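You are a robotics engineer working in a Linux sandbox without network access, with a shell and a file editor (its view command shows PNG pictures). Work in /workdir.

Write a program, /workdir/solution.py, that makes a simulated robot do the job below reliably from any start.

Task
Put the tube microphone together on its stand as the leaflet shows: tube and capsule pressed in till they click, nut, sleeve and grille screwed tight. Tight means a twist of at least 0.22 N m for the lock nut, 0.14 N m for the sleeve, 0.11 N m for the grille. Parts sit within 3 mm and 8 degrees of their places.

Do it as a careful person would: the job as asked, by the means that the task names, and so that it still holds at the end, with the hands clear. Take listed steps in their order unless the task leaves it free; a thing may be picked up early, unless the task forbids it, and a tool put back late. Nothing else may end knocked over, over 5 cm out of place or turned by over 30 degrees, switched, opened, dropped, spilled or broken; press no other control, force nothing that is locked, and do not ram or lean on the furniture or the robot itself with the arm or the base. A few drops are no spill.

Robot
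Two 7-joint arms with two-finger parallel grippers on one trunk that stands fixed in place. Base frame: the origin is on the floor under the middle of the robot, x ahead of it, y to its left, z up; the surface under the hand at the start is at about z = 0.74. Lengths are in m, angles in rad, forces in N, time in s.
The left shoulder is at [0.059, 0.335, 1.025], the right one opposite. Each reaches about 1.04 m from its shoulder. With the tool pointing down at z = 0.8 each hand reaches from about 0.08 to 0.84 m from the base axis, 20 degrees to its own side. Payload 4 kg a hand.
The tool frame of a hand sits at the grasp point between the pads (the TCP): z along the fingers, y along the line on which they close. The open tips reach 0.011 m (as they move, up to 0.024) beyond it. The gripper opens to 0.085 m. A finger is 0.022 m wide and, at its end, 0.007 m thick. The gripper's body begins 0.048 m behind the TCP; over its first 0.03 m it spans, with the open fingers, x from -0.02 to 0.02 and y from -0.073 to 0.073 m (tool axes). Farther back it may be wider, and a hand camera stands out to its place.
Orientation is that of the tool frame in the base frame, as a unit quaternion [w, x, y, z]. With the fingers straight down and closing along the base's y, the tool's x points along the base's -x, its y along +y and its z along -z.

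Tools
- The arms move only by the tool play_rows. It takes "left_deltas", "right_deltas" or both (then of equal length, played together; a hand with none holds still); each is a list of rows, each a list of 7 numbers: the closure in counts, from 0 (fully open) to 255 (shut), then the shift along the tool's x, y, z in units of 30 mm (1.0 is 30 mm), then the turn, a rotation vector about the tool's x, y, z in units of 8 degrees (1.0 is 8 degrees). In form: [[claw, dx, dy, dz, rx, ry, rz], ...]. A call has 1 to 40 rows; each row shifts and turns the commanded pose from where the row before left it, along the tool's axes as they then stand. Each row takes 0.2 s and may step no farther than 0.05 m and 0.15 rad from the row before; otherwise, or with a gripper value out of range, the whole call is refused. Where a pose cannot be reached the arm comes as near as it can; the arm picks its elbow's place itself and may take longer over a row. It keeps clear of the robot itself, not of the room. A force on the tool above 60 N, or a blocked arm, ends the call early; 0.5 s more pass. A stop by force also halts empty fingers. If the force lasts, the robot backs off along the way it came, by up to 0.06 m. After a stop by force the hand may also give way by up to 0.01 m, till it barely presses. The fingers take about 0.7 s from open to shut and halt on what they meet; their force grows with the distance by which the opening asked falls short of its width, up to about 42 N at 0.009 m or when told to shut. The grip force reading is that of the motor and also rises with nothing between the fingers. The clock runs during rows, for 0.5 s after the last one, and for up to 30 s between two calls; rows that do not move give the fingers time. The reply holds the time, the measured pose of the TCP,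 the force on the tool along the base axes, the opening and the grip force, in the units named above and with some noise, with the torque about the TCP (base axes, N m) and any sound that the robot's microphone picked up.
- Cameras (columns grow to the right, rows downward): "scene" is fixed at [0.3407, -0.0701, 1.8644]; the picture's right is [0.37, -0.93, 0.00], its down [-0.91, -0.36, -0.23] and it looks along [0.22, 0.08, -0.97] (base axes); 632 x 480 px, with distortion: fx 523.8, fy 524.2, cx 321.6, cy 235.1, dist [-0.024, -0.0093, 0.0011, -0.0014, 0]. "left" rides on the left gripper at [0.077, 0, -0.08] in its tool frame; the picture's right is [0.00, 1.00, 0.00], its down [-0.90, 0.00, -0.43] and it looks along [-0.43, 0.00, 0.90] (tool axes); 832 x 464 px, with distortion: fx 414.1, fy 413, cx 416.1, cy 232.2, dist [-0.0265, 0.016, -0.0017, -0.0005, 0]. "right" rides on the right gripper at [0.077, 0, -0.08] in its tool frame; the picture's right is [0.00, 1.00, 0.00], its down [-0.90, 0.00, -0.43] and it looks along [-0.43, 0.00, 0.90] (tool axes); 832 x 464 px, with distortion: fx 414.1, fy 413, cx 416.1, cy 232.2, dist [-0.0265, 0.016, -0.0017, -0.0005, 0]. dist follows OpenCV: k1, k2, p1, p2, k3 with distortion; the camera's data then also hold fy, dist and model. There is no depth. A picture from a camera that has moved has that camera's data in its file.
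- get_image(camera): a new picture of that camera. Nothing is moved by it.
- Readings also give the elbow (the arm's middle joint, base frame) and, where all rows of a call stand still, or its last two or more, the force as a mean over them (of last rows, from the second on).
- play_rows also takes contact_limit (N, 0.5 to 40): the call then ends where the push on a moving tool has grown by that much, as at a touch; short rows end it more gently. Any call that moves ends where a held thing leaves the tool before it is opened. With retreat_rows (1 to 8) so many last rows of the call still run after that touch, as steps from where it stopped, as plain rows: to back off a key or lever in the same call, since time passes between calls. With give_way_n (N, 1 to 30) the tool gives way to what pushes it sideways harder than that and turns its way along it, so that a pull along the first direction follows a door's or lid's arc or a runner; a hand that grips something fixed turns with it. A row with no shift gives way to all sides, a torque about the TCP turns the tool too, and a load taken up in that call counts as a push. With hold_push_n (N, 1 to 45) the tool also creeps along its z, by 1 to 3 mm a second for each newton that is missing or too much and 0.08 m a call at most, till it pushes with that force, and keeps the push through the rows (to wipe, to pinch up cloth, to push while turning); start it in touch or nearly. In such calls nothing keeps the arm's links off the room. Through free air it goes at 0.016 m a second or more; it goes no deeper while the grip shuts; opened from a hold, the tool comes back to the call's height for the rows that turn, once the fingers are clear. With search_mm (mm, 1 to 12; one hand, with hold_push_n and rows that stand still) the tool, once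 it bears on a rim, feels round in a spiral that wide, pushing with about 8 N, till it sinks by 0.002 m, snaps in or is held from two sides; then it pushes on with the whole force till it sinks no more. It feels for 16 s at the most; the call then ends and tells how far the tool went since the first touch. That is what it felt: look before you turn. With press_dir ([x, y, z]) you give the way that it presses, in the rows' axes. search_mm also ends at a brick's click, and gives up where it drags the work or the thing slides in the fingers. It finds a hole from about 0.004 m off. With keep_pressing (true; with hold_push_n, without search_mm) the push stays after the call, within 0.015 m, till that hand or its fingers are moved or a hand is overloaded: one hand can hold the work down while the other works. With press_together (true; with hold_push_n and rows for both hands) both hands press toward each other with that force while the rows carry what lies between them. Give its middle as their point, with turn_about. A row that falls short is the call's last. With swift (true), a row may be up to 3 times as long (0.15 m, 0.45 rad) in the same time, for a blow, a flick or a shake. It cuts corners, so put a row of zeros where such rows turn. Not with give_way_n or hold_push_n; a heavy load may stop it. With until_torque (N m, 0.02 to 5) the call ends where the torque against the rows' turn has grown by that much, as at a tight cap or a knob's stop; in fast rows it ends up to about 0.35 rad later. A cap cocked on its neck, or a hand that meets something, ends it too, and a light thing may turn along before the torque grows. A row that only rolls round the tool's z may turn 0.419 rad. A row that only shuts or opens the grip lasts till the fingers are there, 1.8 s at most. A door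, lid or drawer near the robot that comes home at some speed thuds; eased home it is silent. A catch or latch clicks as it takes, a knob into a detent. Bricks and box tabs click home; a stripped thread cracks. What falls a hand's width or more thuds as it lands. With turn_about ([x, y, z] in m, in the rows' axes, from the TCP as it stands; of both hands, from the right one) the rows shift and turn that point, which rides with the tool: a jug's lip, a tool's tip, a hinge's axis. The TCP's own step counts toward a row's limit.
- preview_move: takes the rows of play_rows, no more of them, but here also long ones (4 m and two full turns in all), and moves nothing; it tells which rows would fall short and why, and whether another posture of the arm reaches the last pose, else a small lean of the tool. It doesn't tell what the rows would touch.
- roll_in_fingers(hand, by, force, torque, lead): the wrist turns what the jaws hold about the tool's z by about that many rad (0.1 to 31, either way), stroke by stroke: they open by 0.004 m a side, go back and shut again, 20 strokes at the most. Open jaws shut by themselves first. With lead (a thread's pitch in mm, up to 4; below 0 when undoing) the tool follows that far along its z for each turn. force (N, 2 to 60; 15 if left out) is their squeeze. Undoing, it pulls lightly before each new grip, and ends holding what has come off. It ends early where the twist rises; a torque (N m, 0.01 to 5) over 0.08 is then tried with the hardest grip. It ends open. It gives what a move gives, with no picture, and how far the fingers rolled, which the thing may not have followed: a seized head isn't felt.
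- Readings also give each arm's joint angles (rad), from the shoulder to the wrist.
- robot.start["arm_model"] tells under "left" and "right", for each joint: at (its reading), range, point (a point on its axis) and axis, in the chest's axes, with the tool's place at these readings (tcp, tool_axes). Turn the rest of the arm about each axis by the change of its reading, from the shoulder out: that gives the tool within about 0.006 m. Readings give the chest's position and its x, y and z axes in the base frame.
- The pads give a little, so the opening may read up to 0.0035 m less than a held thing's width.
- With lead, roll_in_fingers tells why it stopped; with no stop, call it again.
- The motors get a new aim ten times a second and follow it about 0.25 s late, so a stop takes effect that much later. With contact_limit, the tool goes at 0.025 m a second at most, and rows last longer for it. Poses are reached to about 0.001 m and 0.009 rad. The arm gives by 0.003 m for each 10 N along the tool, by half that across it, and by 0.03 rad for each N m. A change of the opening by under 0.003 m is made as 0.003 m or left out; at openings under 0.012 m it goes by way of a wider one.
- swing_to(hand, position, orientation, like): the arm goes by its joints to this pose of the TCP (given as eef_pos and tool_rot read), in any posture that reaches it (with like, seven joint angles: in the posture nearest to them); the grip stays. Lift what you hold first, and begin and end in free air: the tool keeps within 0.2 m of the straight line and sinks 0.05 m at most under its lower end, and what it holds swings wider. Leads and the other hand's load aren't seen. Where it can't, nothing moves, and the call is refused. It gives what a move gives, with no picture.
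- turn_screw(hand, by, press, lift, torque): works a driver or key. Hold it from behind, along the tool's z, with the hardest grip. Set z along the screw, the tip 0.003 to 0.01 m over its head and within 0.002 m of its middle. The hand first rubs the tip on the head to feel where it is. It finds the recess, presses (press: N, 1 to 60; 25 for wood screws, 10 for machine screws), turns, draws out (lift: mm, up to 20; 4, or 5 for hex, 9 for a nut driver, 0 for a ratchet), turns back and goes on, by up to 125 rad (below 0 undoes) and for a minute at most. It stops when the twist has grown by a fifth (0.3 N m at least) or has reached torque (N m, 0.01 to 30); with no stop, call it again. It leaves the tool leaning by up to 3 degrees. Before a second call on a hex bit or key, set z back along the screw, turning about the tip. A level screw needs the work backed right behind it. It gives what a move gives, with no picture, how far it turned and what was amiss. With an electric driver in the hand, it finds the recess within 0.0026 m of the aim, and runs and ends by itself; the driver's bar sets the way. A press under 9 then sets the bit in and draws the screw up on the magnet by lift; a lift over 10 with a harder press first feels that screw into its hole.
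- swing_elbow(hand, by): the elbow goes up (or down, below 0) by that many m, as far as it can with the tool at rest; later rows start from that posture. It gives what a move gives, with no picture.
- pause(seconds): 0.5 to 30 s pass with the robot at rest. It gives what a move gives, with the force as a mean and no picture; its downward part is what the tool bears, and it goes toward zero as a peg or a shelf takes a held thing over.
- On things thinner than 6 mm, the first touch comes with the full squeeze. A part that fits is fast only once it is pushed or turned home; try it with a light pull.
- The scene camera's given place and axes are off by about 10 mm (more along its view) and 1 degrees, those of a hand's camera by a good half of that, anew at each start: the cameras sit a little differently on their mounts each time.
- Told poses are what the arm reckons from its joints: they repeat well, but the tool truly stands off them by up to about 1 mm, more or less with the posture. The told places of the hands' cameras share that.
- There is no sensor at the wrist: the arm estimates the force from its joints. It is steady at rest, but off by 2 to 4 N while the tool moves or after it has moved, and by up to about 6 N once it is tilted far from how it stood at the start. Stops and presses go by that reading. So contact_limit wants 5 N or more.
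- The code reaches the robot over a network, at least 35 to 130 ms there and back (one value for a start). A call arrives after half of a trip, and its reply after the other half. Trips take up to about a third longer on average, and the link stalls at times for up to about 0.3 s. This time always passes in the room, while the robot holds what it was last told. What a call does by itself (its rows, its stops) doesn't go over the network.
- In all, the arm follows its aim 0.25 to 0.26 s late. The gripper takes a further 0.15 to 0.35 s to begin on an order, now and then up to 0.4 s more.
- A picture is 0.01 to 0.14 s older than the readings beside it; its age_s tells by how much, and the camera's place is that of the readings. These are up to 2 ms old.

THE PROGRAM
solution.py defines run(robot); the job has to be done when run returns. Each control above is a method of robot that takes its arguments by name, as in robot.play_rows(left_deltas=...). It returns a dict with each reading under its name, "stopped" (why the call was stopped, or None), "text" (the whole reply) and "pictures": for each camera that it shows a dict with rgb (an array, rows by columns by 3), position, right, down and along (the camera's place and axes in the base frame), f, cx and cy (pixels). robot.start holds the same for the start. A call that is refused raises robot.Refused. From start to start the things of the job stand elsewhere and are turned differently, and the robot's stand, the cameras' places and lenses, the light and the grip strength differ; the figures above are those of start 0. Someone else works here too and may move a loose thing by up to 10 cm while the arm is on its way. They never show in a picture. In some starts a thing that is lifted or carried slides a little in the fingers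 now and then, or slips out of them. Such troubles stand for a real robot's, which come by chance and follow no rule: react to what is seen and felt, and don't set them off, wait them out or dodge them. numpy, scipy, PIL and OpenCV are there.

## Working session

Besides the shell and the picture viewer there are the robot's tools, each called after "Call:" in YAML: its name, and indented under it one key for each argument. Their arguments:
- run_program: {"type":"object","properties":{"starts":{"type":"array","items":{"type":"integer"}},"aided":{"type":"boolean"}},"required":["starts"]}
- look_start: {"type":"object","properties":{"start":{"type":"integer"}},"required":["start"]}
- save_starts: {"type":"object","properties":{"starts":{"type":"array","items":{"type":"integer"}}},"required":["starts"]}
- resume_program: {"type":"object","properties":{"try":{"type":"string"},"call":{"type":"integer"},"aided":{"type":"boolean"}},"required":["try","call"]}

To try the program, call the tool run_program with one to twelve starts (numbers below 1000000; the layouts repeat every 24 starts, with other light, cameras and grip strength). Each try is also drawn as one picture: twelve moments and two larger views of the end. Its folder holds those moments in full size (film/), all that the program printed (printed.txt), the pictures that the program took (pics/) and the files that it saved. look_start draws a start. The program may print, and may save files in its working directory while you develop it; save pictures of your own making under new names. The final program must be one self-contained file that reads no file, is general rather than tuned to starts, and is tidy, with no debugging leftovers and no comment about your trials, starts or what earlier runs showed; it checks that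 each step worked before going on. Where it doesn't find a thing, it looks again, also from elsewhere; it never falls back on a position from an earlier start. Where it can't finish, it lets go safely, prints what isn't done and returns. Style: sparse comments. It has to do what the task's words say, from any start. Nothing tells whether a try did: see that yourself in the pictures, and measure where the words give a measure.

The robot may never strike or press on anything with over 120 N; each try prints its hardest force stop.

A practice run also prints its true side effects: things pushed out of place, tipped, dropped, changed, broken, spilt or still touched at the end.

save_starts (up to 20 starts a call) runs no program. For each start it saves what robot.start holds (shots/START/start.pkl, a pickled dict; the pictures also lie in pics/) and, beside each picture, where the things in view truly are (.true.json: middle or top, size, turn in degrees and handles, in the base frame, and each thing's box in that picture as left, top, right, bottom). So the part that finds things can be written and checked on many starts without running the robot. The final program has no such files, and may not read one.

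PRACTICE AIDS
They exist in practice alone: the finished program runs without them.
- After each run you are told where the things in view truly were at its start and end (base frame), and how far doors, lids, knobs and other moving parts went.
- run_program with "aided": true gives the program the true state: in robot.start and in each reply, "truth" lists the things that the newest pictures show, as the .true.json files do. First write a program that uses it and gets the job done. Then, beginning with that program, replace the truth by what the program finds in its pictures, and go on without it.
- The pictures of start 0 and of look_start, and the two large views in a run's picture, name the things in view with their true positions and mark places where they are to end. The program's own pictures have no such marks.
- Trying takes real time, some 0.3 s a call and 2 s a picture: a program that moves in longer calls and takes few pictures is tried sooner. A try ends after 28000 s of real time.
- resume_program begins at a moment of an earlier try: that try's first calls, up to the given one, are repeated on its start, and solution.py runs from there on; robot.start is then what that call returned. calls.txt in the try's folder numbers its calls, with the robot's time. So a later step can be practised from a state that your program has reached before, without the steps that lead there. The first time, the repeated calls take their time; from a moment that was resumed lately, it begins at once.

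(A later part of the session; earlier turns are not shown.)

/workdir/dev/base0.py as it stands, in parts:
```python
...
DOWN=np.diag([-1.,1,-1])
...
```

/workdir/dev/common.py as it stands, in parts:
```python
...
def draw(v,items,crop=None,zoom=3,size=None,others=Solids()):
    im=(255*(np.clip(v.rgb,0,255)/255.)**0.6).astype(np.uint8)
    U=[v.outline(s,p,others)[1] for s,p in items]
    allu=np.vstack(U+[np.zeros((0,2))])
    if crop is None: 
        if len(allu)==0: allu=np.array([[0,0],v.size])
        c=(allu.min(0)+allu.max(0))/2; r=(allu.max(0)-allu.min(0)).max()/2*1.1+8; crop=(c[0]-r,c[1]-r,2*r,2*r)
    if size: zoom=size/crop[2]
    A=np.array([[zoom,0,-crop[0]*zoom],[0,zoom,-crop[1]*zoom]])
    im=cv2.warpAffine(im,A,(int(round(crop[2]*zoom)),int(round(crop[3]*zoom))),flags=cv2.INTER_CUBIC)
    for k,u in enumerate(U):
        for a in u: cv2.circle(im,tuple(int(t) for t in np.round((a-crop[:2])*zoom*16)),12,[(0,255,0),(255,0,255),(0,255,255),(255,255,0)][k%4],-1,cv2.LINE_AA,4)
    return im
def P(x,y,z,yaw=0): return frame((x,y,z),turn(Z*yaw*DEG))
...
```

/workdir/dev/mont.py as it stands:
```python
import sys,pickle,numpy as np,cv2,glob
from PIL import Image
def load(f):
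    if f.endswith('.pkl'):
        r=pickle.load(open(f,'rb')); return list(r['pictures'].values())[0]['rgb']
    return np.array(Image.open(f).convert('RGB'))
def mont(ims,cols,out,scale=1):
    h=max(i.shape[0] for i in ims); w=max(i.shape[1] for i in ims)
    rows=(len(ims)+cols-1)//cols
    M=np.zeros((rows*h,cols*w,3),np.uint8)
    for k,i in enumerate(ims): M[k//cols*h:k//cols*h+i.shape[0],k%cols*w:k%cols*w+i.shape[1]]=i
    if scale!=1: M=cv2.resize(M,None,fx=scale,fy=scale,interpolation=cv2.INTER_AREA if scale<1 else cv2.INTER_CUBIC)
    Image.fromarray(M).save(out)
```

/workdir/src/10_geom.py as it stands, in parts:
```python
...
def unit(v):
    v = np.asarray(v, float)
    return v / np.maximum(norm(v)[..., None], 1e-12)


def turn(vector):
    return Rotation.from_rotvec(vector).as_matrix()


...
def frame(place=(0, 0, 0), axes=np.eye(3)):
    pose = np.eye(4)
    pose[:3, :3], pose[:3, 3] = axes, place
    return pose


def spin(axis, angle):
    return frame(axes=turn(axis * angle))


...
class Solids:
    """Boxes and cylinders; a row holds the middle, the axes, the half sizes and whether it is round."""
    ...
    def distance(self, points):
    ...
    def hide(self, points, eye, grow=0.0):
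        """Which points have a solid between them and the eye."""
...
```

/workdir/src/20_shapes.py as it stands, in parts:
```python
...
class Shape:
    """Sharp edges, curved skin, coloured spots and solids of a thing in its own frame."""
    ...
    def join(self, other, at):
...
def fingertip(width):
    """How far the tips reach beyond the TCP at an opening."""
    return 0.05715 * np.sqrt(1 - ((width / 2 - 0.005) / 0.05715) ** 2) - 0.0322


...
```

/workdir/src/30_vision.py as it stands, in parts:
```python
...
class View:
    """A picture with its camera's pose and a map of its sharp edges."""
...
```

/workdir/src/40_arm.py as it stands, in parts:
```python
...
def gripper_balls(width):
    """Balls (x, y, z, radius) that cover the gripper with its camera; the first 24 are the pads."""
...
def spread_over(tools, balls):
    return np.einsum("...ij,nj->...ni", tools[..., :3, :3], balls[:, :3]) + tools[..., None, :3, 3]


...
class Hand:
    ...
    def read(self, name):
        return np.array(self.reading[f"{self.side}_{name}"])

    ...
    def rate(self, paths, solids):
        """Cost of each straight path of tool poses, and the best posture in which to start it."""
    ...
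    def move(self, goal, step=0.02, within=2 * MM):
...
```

View /workdir/pics/leaf.png

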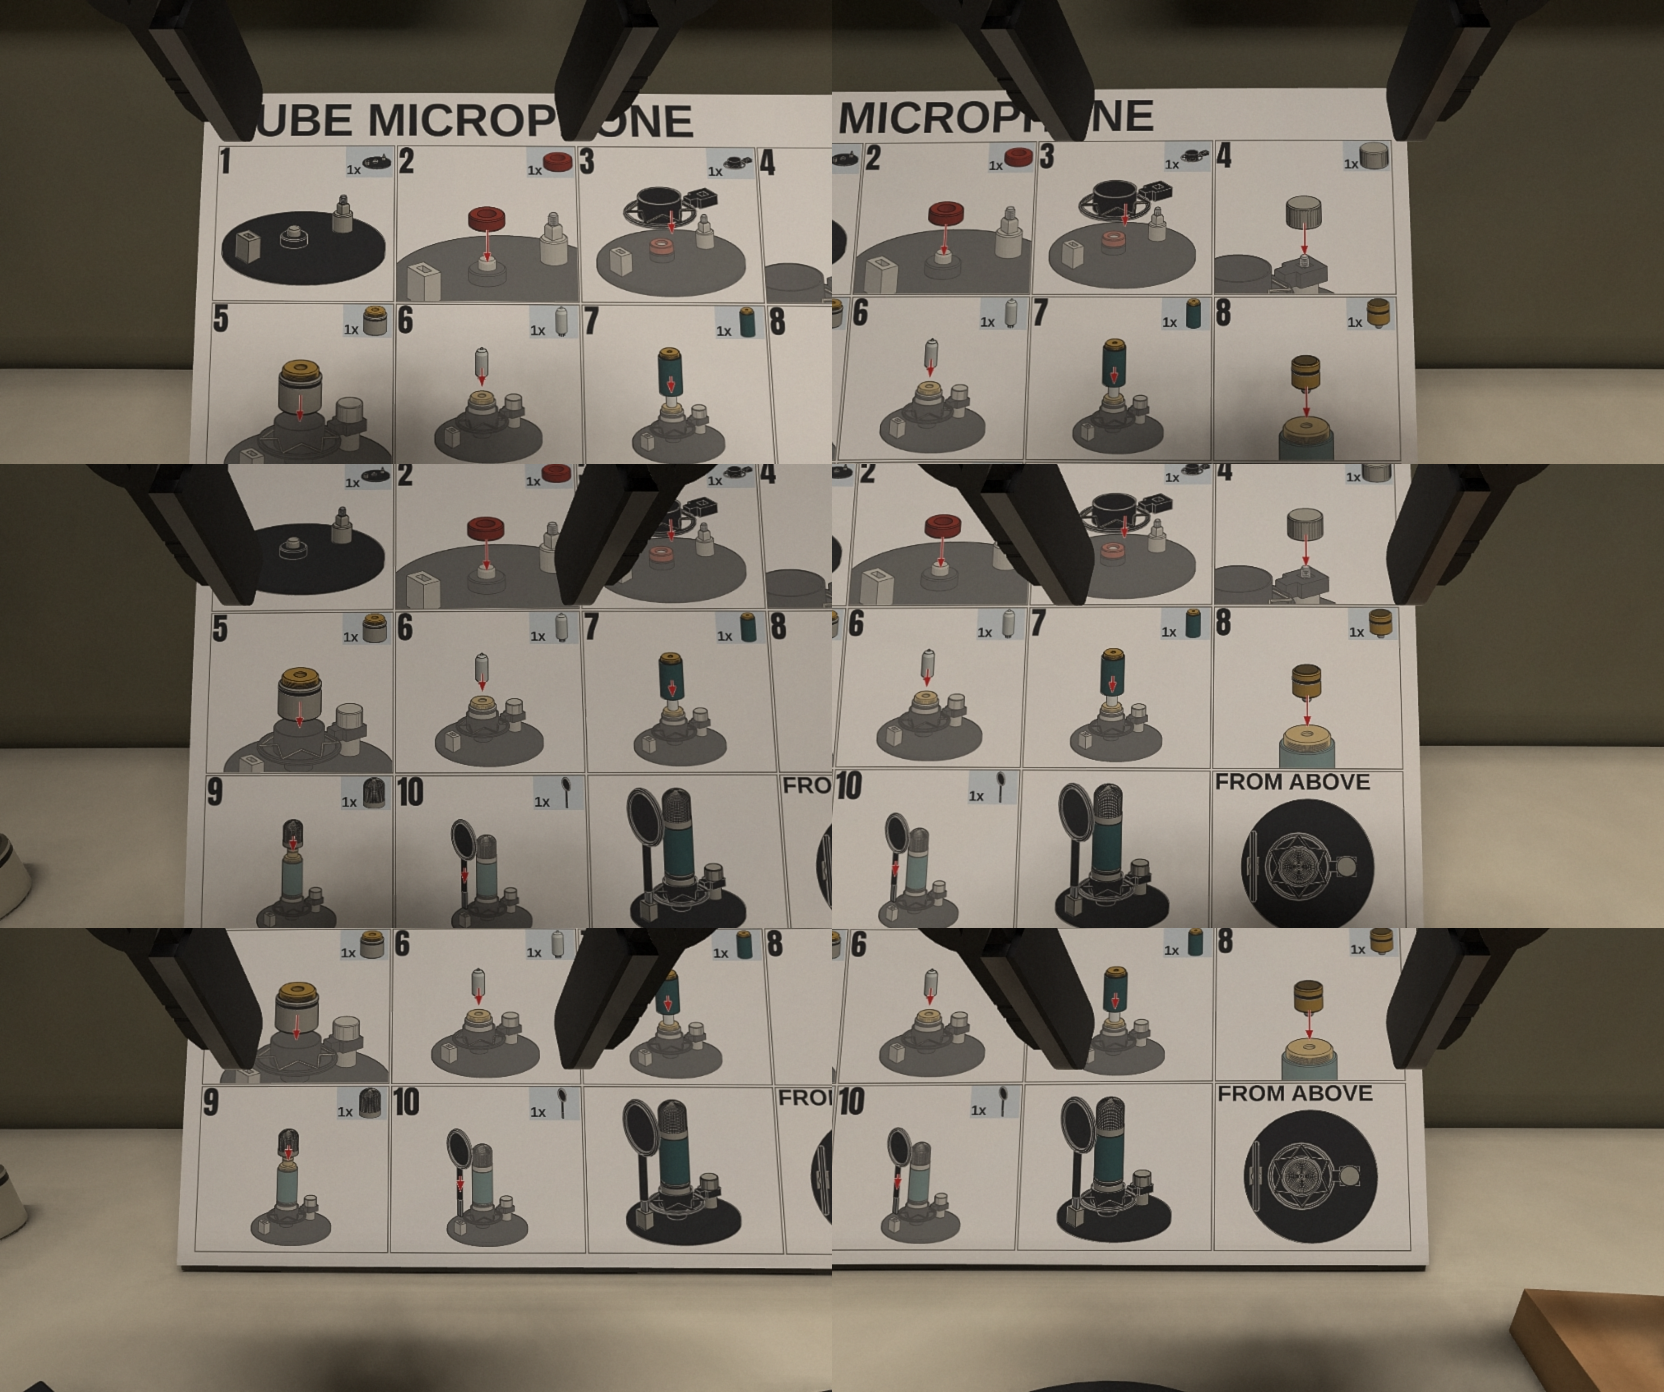

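View /workdir/pics/parts.png

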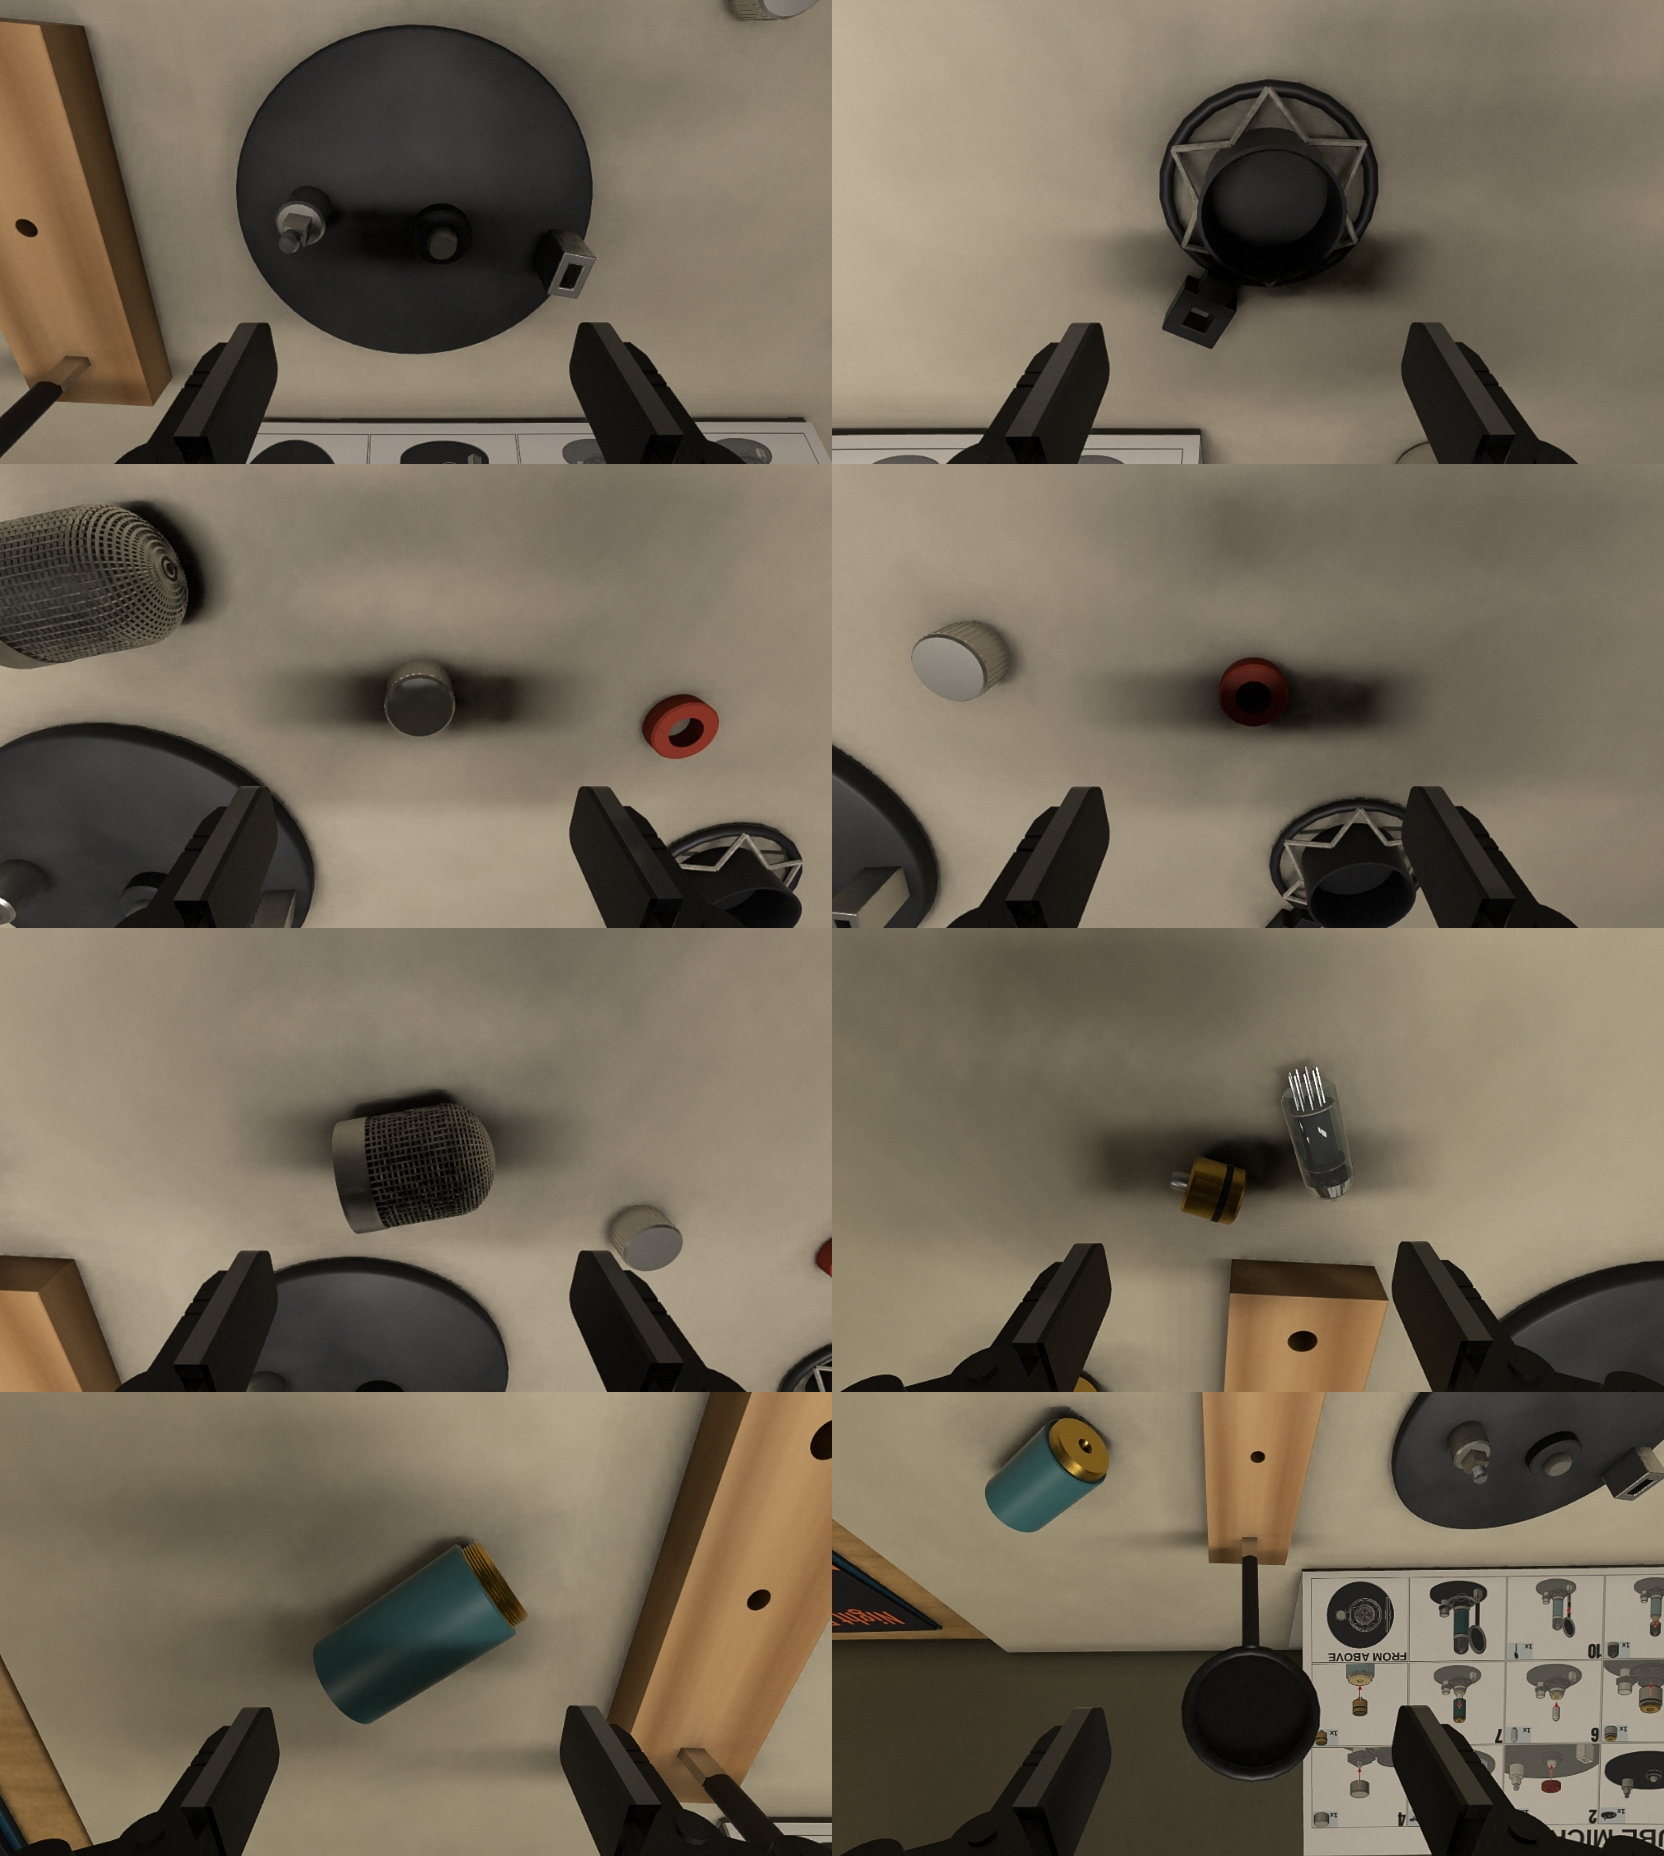

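```bash
cd /workdir; cat > src/50_plan.py <<'E'


# ---------------------------------------------------------------- the bench and what the hands can do on it

class Part:
    """How a part is gripped and where it belongs on the base (mm)."""

    def __init__(self, radius, low, bite, length, x, seat, sinks):
        self.radius, self.low, self.bite, self.length = radius * MM, low * MM, bite * MM, length * MM
        self.seat, self.sinks = frame((x * MM, 0, seat * MM)), sinks * MM

    def grasp(self, lean, lying=False):
        """The tool's pose in the part's frame; at no lean it points down the part's axis."""
        sin, cos = abs(np.sin(lean)), np.cos(lean)
        bite = min(self.bite, (self.radius - 2 * MM - 11 * MM * abs(cos)) / sin) if lying else self.bite
        height = self.low + bite * abs(cos) + 11 * MM * sin
        return frame(Z * height) @ spin(Y, lean) @ frame(axes=DOWN) @ frame(Z * (bite - fingertip(2 * self.radius)))


PARTS = {
    "ring": Part(14, 2, 8, 10, 0, 22, 9.5),
    "mount": Part(26.3, 12.5, 8, 24.5, 0, 34.5, 21.5),
    "nut": Part(14, 3, 9, 18, POST, 46.2, 10),
    "body": Part(23, 25, 8, 46, 0, 37, 22),
    "tube": Part(10.5, 22, 9, 57, 0, 75, 8),
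    "sleeve": Part(23, 38, 16, 86, 0, 72, 60),
    "capsule": Part(12, 9, 9, 29, 0, 152, 6),
    "grille": Part(23, 8, 16, 58, 0, 150, 31),
    "filter": Part(6, 80, 12, 212, SOCKET, 18, 21),
}
KEYED = {"mount": (0,), "filter": (0, np.pi)}
STAND_OFF = 0.08


class Bench:
    """Where the things are: loose ones in the room's frame, fitted ones on the base."""

    def __init__(self):
        self.poses, self.fitted = {}, {}

    def shape(self, name):
        if name != "base":
            return SHAPES[name]
        rig = Shape().join(SHAPES["base"], np.eye(4))
        for part, seat in self.fitted.items():
            rig.join(SHAPES[part], seat)
        return rig

    def pose(self, name):
        return self.poses["base"] @ self.fitted[name] if name in self.fitted else self.poses[name]

    def seat(self, name):
        return self.poses["base"] @ PARTS[name].seat

    def names(self, without):
        return [name for name in [*self.poses, *self.fitted] if name not in without]

    def hulls(self, *without):
        return sum((SHAPES[name].hull.at(self.pose(name)) for name in self.names(without)), Solids())

    def screens(self, *without):
        without += tuple(self.fitted) if "base" in without else ()
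        return sum((SHAPES[name].solids.at(self.pose(name)) for name in self.names(without)), Solids())


def is_lying(pose):
    return abs(pose[2, 2]) < 0.5


def level(pose):
    """The same lying pose with its y axis level and its x axis up."""
    side = unit(np.cross(pose[:3, 2], Z))
    return frame(pose[:3, 3], np.array([np.cross(side, pose[:3, 2]), side, pose[:3, 2]]).T)


def backed(tools, by):
    return tools @ frame(-Z * by)


def raised(tools, by):
    return frame(Z * by) @ tools


def clearance(paths, width, solids):
    """For each path of tool poses, the least gap of the gripper to the solids, and to the table."""
    balls = gripper_balls(width)
    points = spread_over(paths, balls)
    table = (points[..., 2] - balls[:, 3] - TABLE).min((1, 2))
    gap = np.full(len(paths), -1.0)
    live = table > 0
    if live.any():
        margins = np.where(np.arange(len(balls)) < 24, 0, 2 * MM)
        gap[live] = (solids.distance(points[live]) - balls[:, 3] - margins).min((1, 2))
    return gap


def crowding(gap):
    return np.where(gap > 0.5 * MM, 3 * np.maximum(1 - gap / (10 * MM), 0) ** 2, np.inf)


def rated(hand, paths, cost, solids):
    """Adds the arm's cost to that of the paths; also gives the postures to start them in."""
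    postures, live = np.zeros((len(paths), 7)), np.isfinite(cost)
    cost = cost.copy()
    if live.any():
        arm, postures[live] = hand.rate(paths[live], solids)
        cost[live] += arm
    return cost, postures


class Move:
    """A tool pose with the opening and the posture in which to go for it."""

    def __init__(self, cost, tool, opening, posture):
        self.cost, self.tool, self.opening, self.posture = cost, tool, opening, posture


def rate_reaches(hand, tools, width, own, others, gaps=(24, 14, 8)):
    """Rates tool poses as places to shut or open the fingers on a thing, coming or going along the tool's z."""
    sweeps = np.stack([backed(tools, by) for by in (0, 0.012, 0.03, 0.055, STAND_OFF)], 1)
    costs = []
    for gap in gaps:
        opening = min(width + gap * MM, OPEN)
        costs.append(crowding(np.minimum(clearance(sweeps, opening, others), clearance(sweeps, opening, own) + 3 * MM))
                     + 0.5 * (1 - gap / max(gaps)) ** 2)
    shut = crowding(clearance(sweeps[:, :1], width, others) + 2 * MM)
    openings = np.minimum(width + np.array(gaps)[np.argmin(costs, 0)] * MM, OPEN)
    return np.maximum(np.min(costs, 0), shut), openings


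def rate_picks(hand, bench, name, pose, lean, turns):
    """A Move for each turn about the part's axis from which it may be picked up."""
    part, others = PARTS[name], bench.hulls(name, *(["holder"] if name == "filter" else [])) + ROOM
    tools = np.array([pose @ spin(Z, angle) @ part.grasp(lean, is_lying(pose)) for angle in turns])
    cost, openings = rate_reaches(hand, tools, 2 * part.radius, SHAPES[name].hull.at(pose), others)
    paths = np.stack([backed(tools, STAND_OFF), backed(tools, STAND_OFF / 2), tools, raised(tools, 0.05)], 1)
    cost, postures = rated(hand, paths, cost, others)
    return [Move(*row) for row in zip(cost, tools, openings, postures)]


def rate_places(hand, bench, name, target, grasp, turns, rise):
    """A Move for each turn about the part's axis with which it may be lowered to the target."""
    others = bench.hulls(name) + ROOM
    tools = np.array([target @ spin(Z, angle) @ grasp for angle in turns])
    cost, openings = rate_reaches(hand, tools, 2 * PARTS[name].radius, SHAPES[name].hull.at(target), others, (14, 8))
    paths = np.stack([raised(tools, rise), raised(tools, rise / 2), tools, backed(tools, 0.05)], 1)
    cost = cost + crowding(clearance(paths[:, :2], 2 * PARTS[name].radius, others))
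    cost, postures = rated(hand, paths, cost, others)
    return [Move(*row) for row in zip(cost, tools, openings, postures)]


def cheapest(moves):
    return min(moves, key=lambda move: move.cost)


ROUND = np.arange(24) * 15 * DEG


def plan_transfer(hands, bench, name, pose, target, rise):
    """The best (cost, hand, grasp, pick, place) that brings a part from its pose to the target."""
    lying, plans = is_lying(pose), []
    leans = (45, 60, 75, 90, 105) if lying else (60, 75, 90) if name == "filter" else (0, 10, 20, 35, 50, 70)
    for hand, lean in itertools.product(hands, sorted({sign * a * DEG for a in leans for sign in (1, -1)})):
        grasp = PARTS[name].grasp(lean, lying)
        liking = 0.8 * abs(abs(lean) - (75 * DEG if lying or name == "filter" else 0))
        if lying:
            picks = rate_picks(hand, bench, name, level(pose), lean, [0 if lean > 0 else np.pi])
        else:
            picks = rate_picks(hand, bench, name, pose, lean, ROUND)
        if not np.isfinite(cheapest(picks).cost):
            continue
        places = rate_places(hand, bench, name, target, grasp, ROUND, rise)
        if name in KEYED:
            pairs = [(pick, places[(k + round(angle / ROUND[1])) % len(ROUND)])
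                     for k, pick in enumerate(picks) for angle in KEYED[name]]
        else:
            pairs = [(cheapest(picks), cheapest(places))]
        plans += [(pick.cost + place.cost + liking, hand, lean, pick, place) for pick, place in pairs]
    return min(plans, key=lambda plan: plan[0], default=(np.inf,))


def rate_looks(hand, bench, point, distance, tilts, without):
    """Moves that point the hand's camera at a point, and the directions from which they see it."""
    tools = []
    for tilt, way in [(t * DEG, w) for t in tilts for w in (ROUND[::2] if t else [0])]:
        tipped = turn(np.array([np.cos(way), np.sin(way), 0]) * tilt)
        tools += [frame(point, tipped @ turn(Z * roll) @ DOWN) @ frame(-Z * distance) @ inv(CAMERA) for roll in ROUND[::2]]
    tools, solids = np.array(tools), bench.hulls() + ROOM
    cost = crowding(clearance(tools[:, None], OPEN, solids + Solids.one(frame(Z * (TABLE - 0.1)), (2, 2, 0.12))) / 3 - 5 * MM)
    screens = bench.screens(*without)
    around = point + 0.015 * np.array([X, Y, -X, -Y, Z])
    cost += [2 * screens.hide(around, (tool @ CAMERA)[:3, 3]).mean() if np.isfinite(c) else 0 for tool, c in zip(tools, cost)]
    cost, postures = rated(hand, tools[:, None], cost, solids)
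    return [Move(c, tool, OPEN, q) for c, tool, q in zip(cost, tools, postures) if np.isfinite(c)]
E
cat > dev/truth.py <<'E'
NAMES={'stand base':'base','rubber ring':'ring','shock mount':'mount','microphone body':'body','pop filter':'filter','lock nut':'nut','vacuum tube':'tube','sleeve':'sleeve','capsule':'capsule','grille':'grille','parts holder':'holder'}
def _P(x,y,z,yaw=0): return frame((x,y,z),turn(Z*yaw*DEG))
def truth_pose(t,flip=0):
    n=NAMES[t['name']]; x,y,z=t['centre']; a=t['yaw']
    if n=='base': return _P(x,y,TABLE,a+90)@frame(-X*DISC*MM)
    if n=='mount': return _P(x,y,TABLE,a+90)@frame(-X*MOUNT_MID*MM)
    if n=='filter': return _P(x,y,0.744,a+90)
    if n=='holder': return _P(x,y,TABLE,a+90)@frame(X*70*MM)
    if t['tilt']<45: return _P(x,y,TABLE,a)
    return _P(x,y,z,a+LYAW+180*flip)@spin(Y,90*DEG)@frame(-Z*PARTS[n].length/2)
MOUNT_MID=15; LYAW=0
def truth_poses(s):
    import json
    out={}
    for c in ['scene','left','right']:
        for t in json.load(open(f'/workdir/shots/{s%24}/pics/000_{c}.true.json'))['things']:
            if t['name'] in NAMES: out[NAMES[t['name']]]=t
    return out
E
cat > dev/t_truth.py <<'E'
exec(open('/workdir/dev/common.py').read()); exec(open('/workdir/dev/truth.py').read())
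ims=[]
for s in map(int,sys.argv[1:]):
    st=pickle.load(open(f'shots/{s}/start.pkl','rb')); v=View(st['pictures']['scene'])
    T=truth_poses(s)
    ims.append(draw(v,[(SHAPES[n],truth_pose(t)) for n,t in T.items()]+[(SHAPES['leaflet'],P(.8,.095,.74))],crop=(100,20,480,380),zoom=2))
mont(ims,2,'pics/a.png')
E
python3 dev/t_truth.py 18 0
```

```text
Traceback (most recent call last):
  File "/workdir/dev/t_truth.py", line 6, in <module>
    ims.append(draw(v,[(SHAPES[n],truth_pose(t)) for n,t in T.items()]+[(SHAPES['leaflet'],P(.8,.095,.74))],crop=(100,20,480,380),zoom=2))
               ~~~~^^^^^^^^^^^^^^^^^^^^^^^^^^^^^^^^^^^^^^^^^^^^^^^^^^^^^^^^^^^^^^^^^^^^^^^^^^^^^^^^^^^^^^^^^^^^^^^^^^^^^^^^^^^^^^^^^^^^^^
  File "<string>", line 20, in draw
cv2.error: OpenCV(4.12.0) /io/opencv/modules/imgproc/src/imgwarp.cpp:2729: error: (-215:Assertion failed) (M0.type() == CV_32F || M0.type() == CV_64F) && M0.rows == 2 && M0.cols == 3 in function 'warpAffine'
```

View /workdir/pics/a.png

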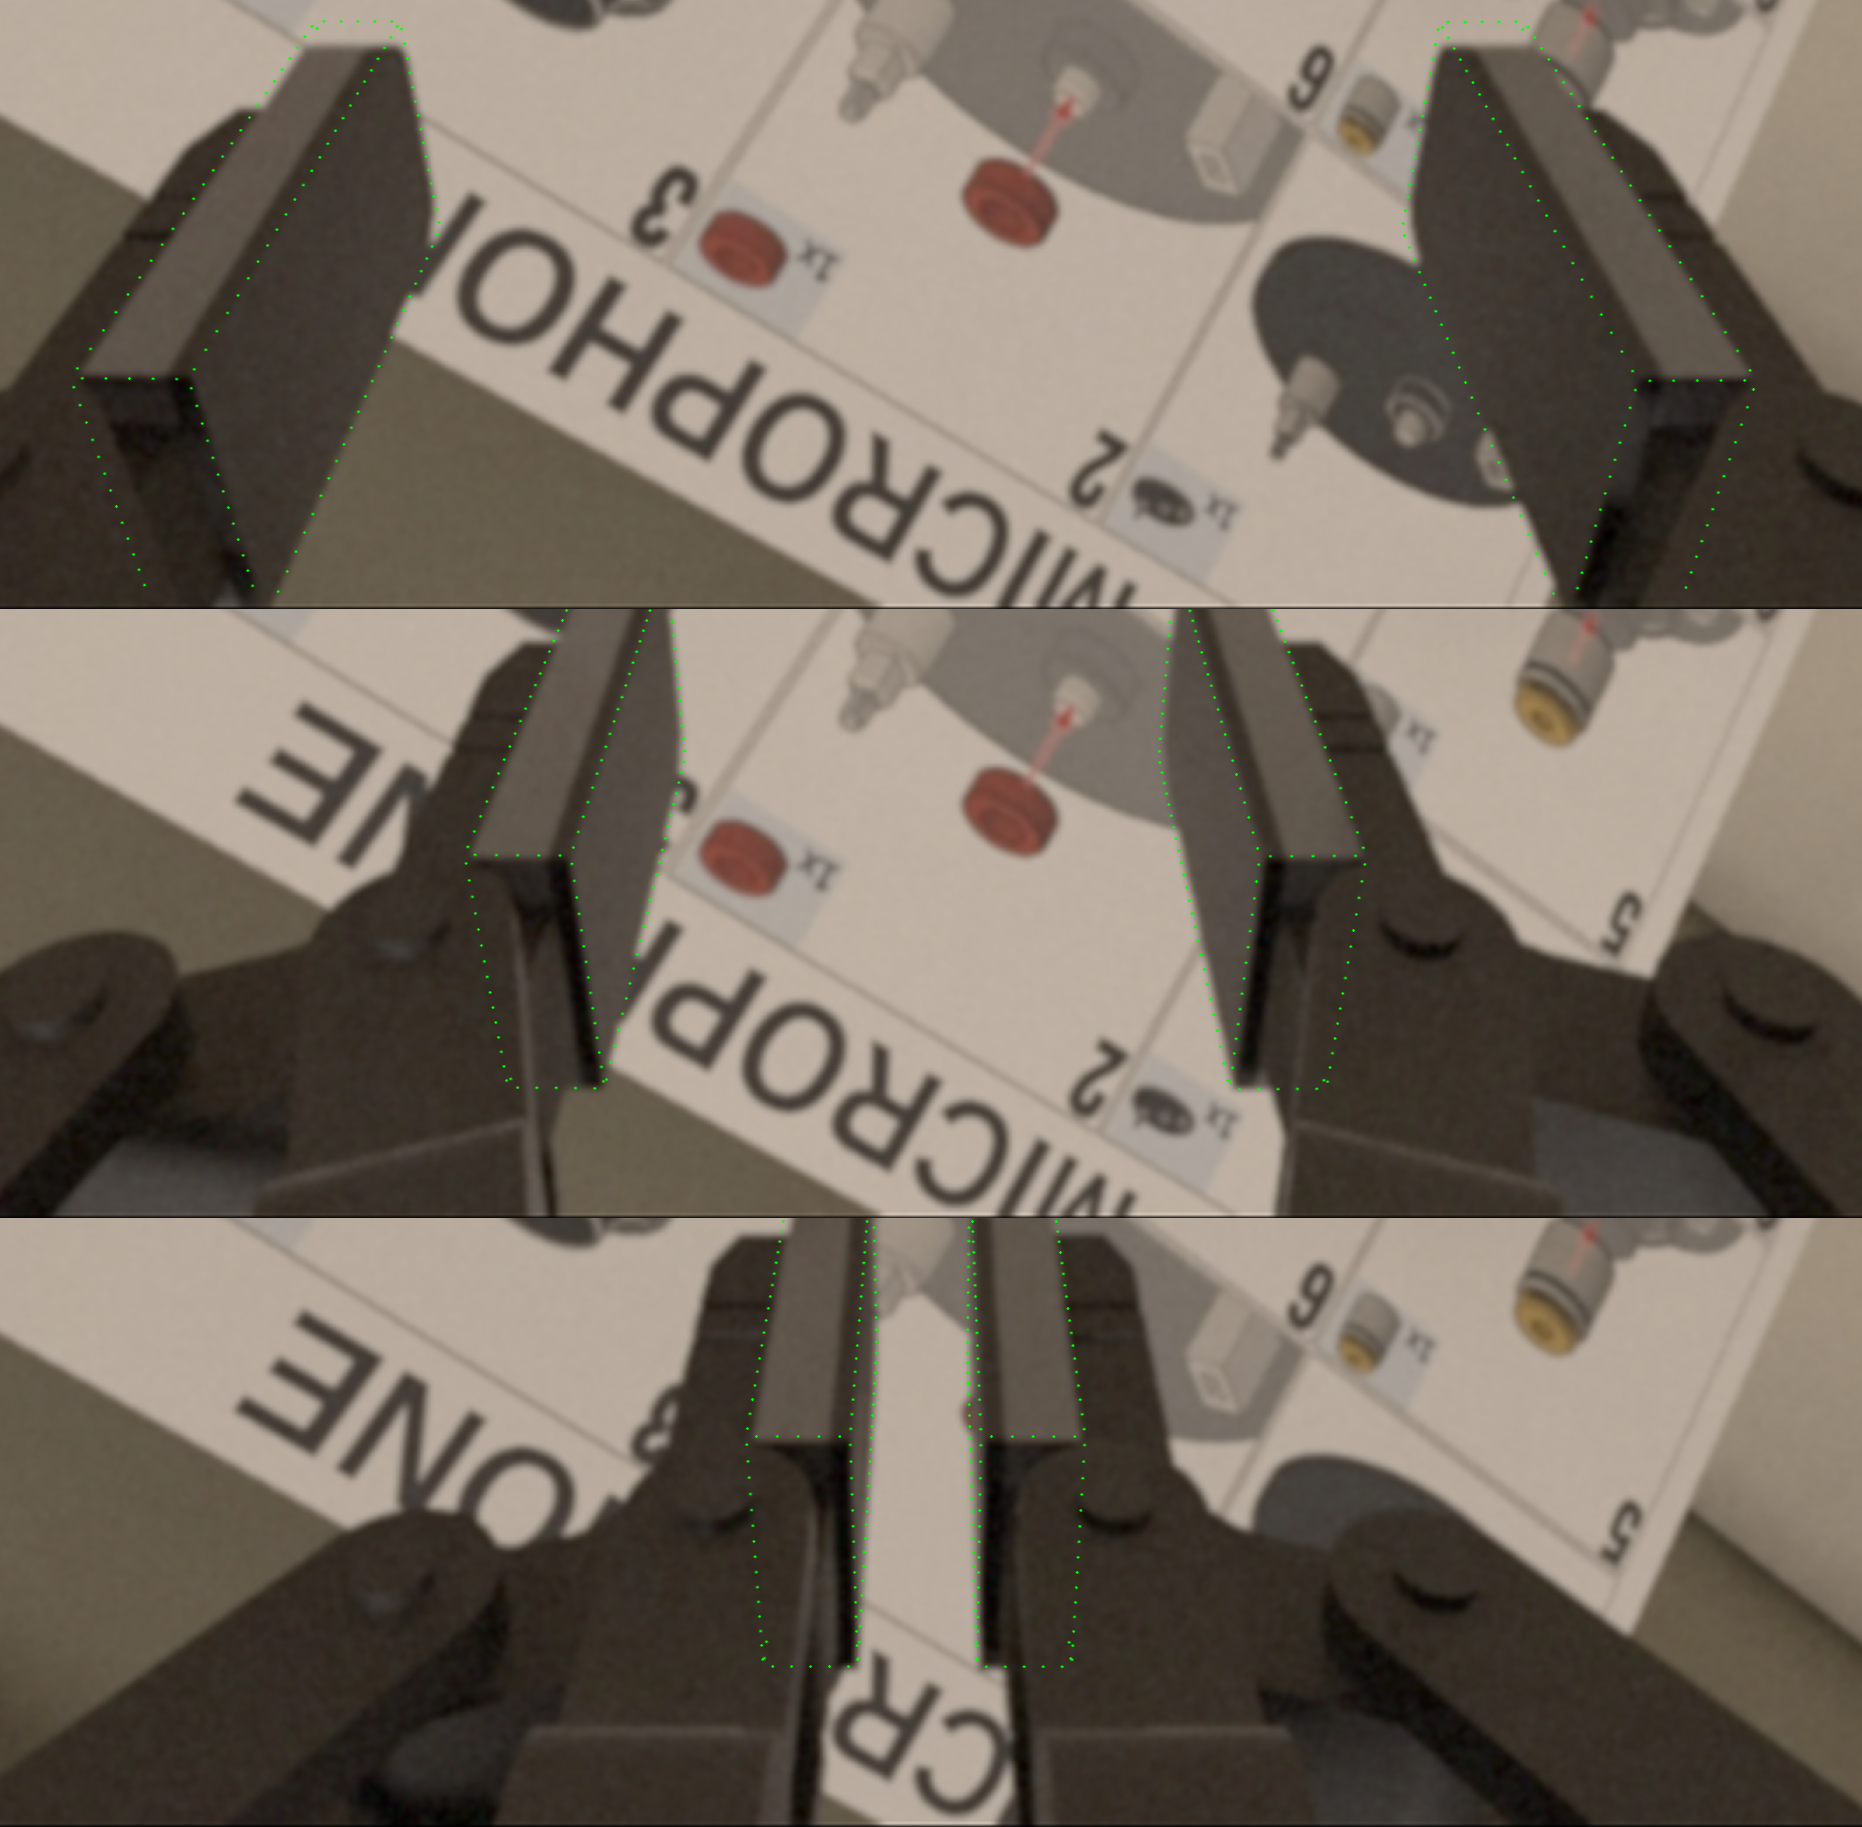

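```bash
cd /workdir; sed -i 's/A=np.array(\[\[zoom,0,-crop\[0\]\*zoom\],\[0,zoom,-crop\[1\]\*zoom\]\])/A=np.array([[zoom,0,-crop[0]*zoom],[0,zoom,-crop[1]*zoom]],float)/' dev/common.py; python3 dev/t_truth.py 18 0 && echo ok
```

```text
ok
```

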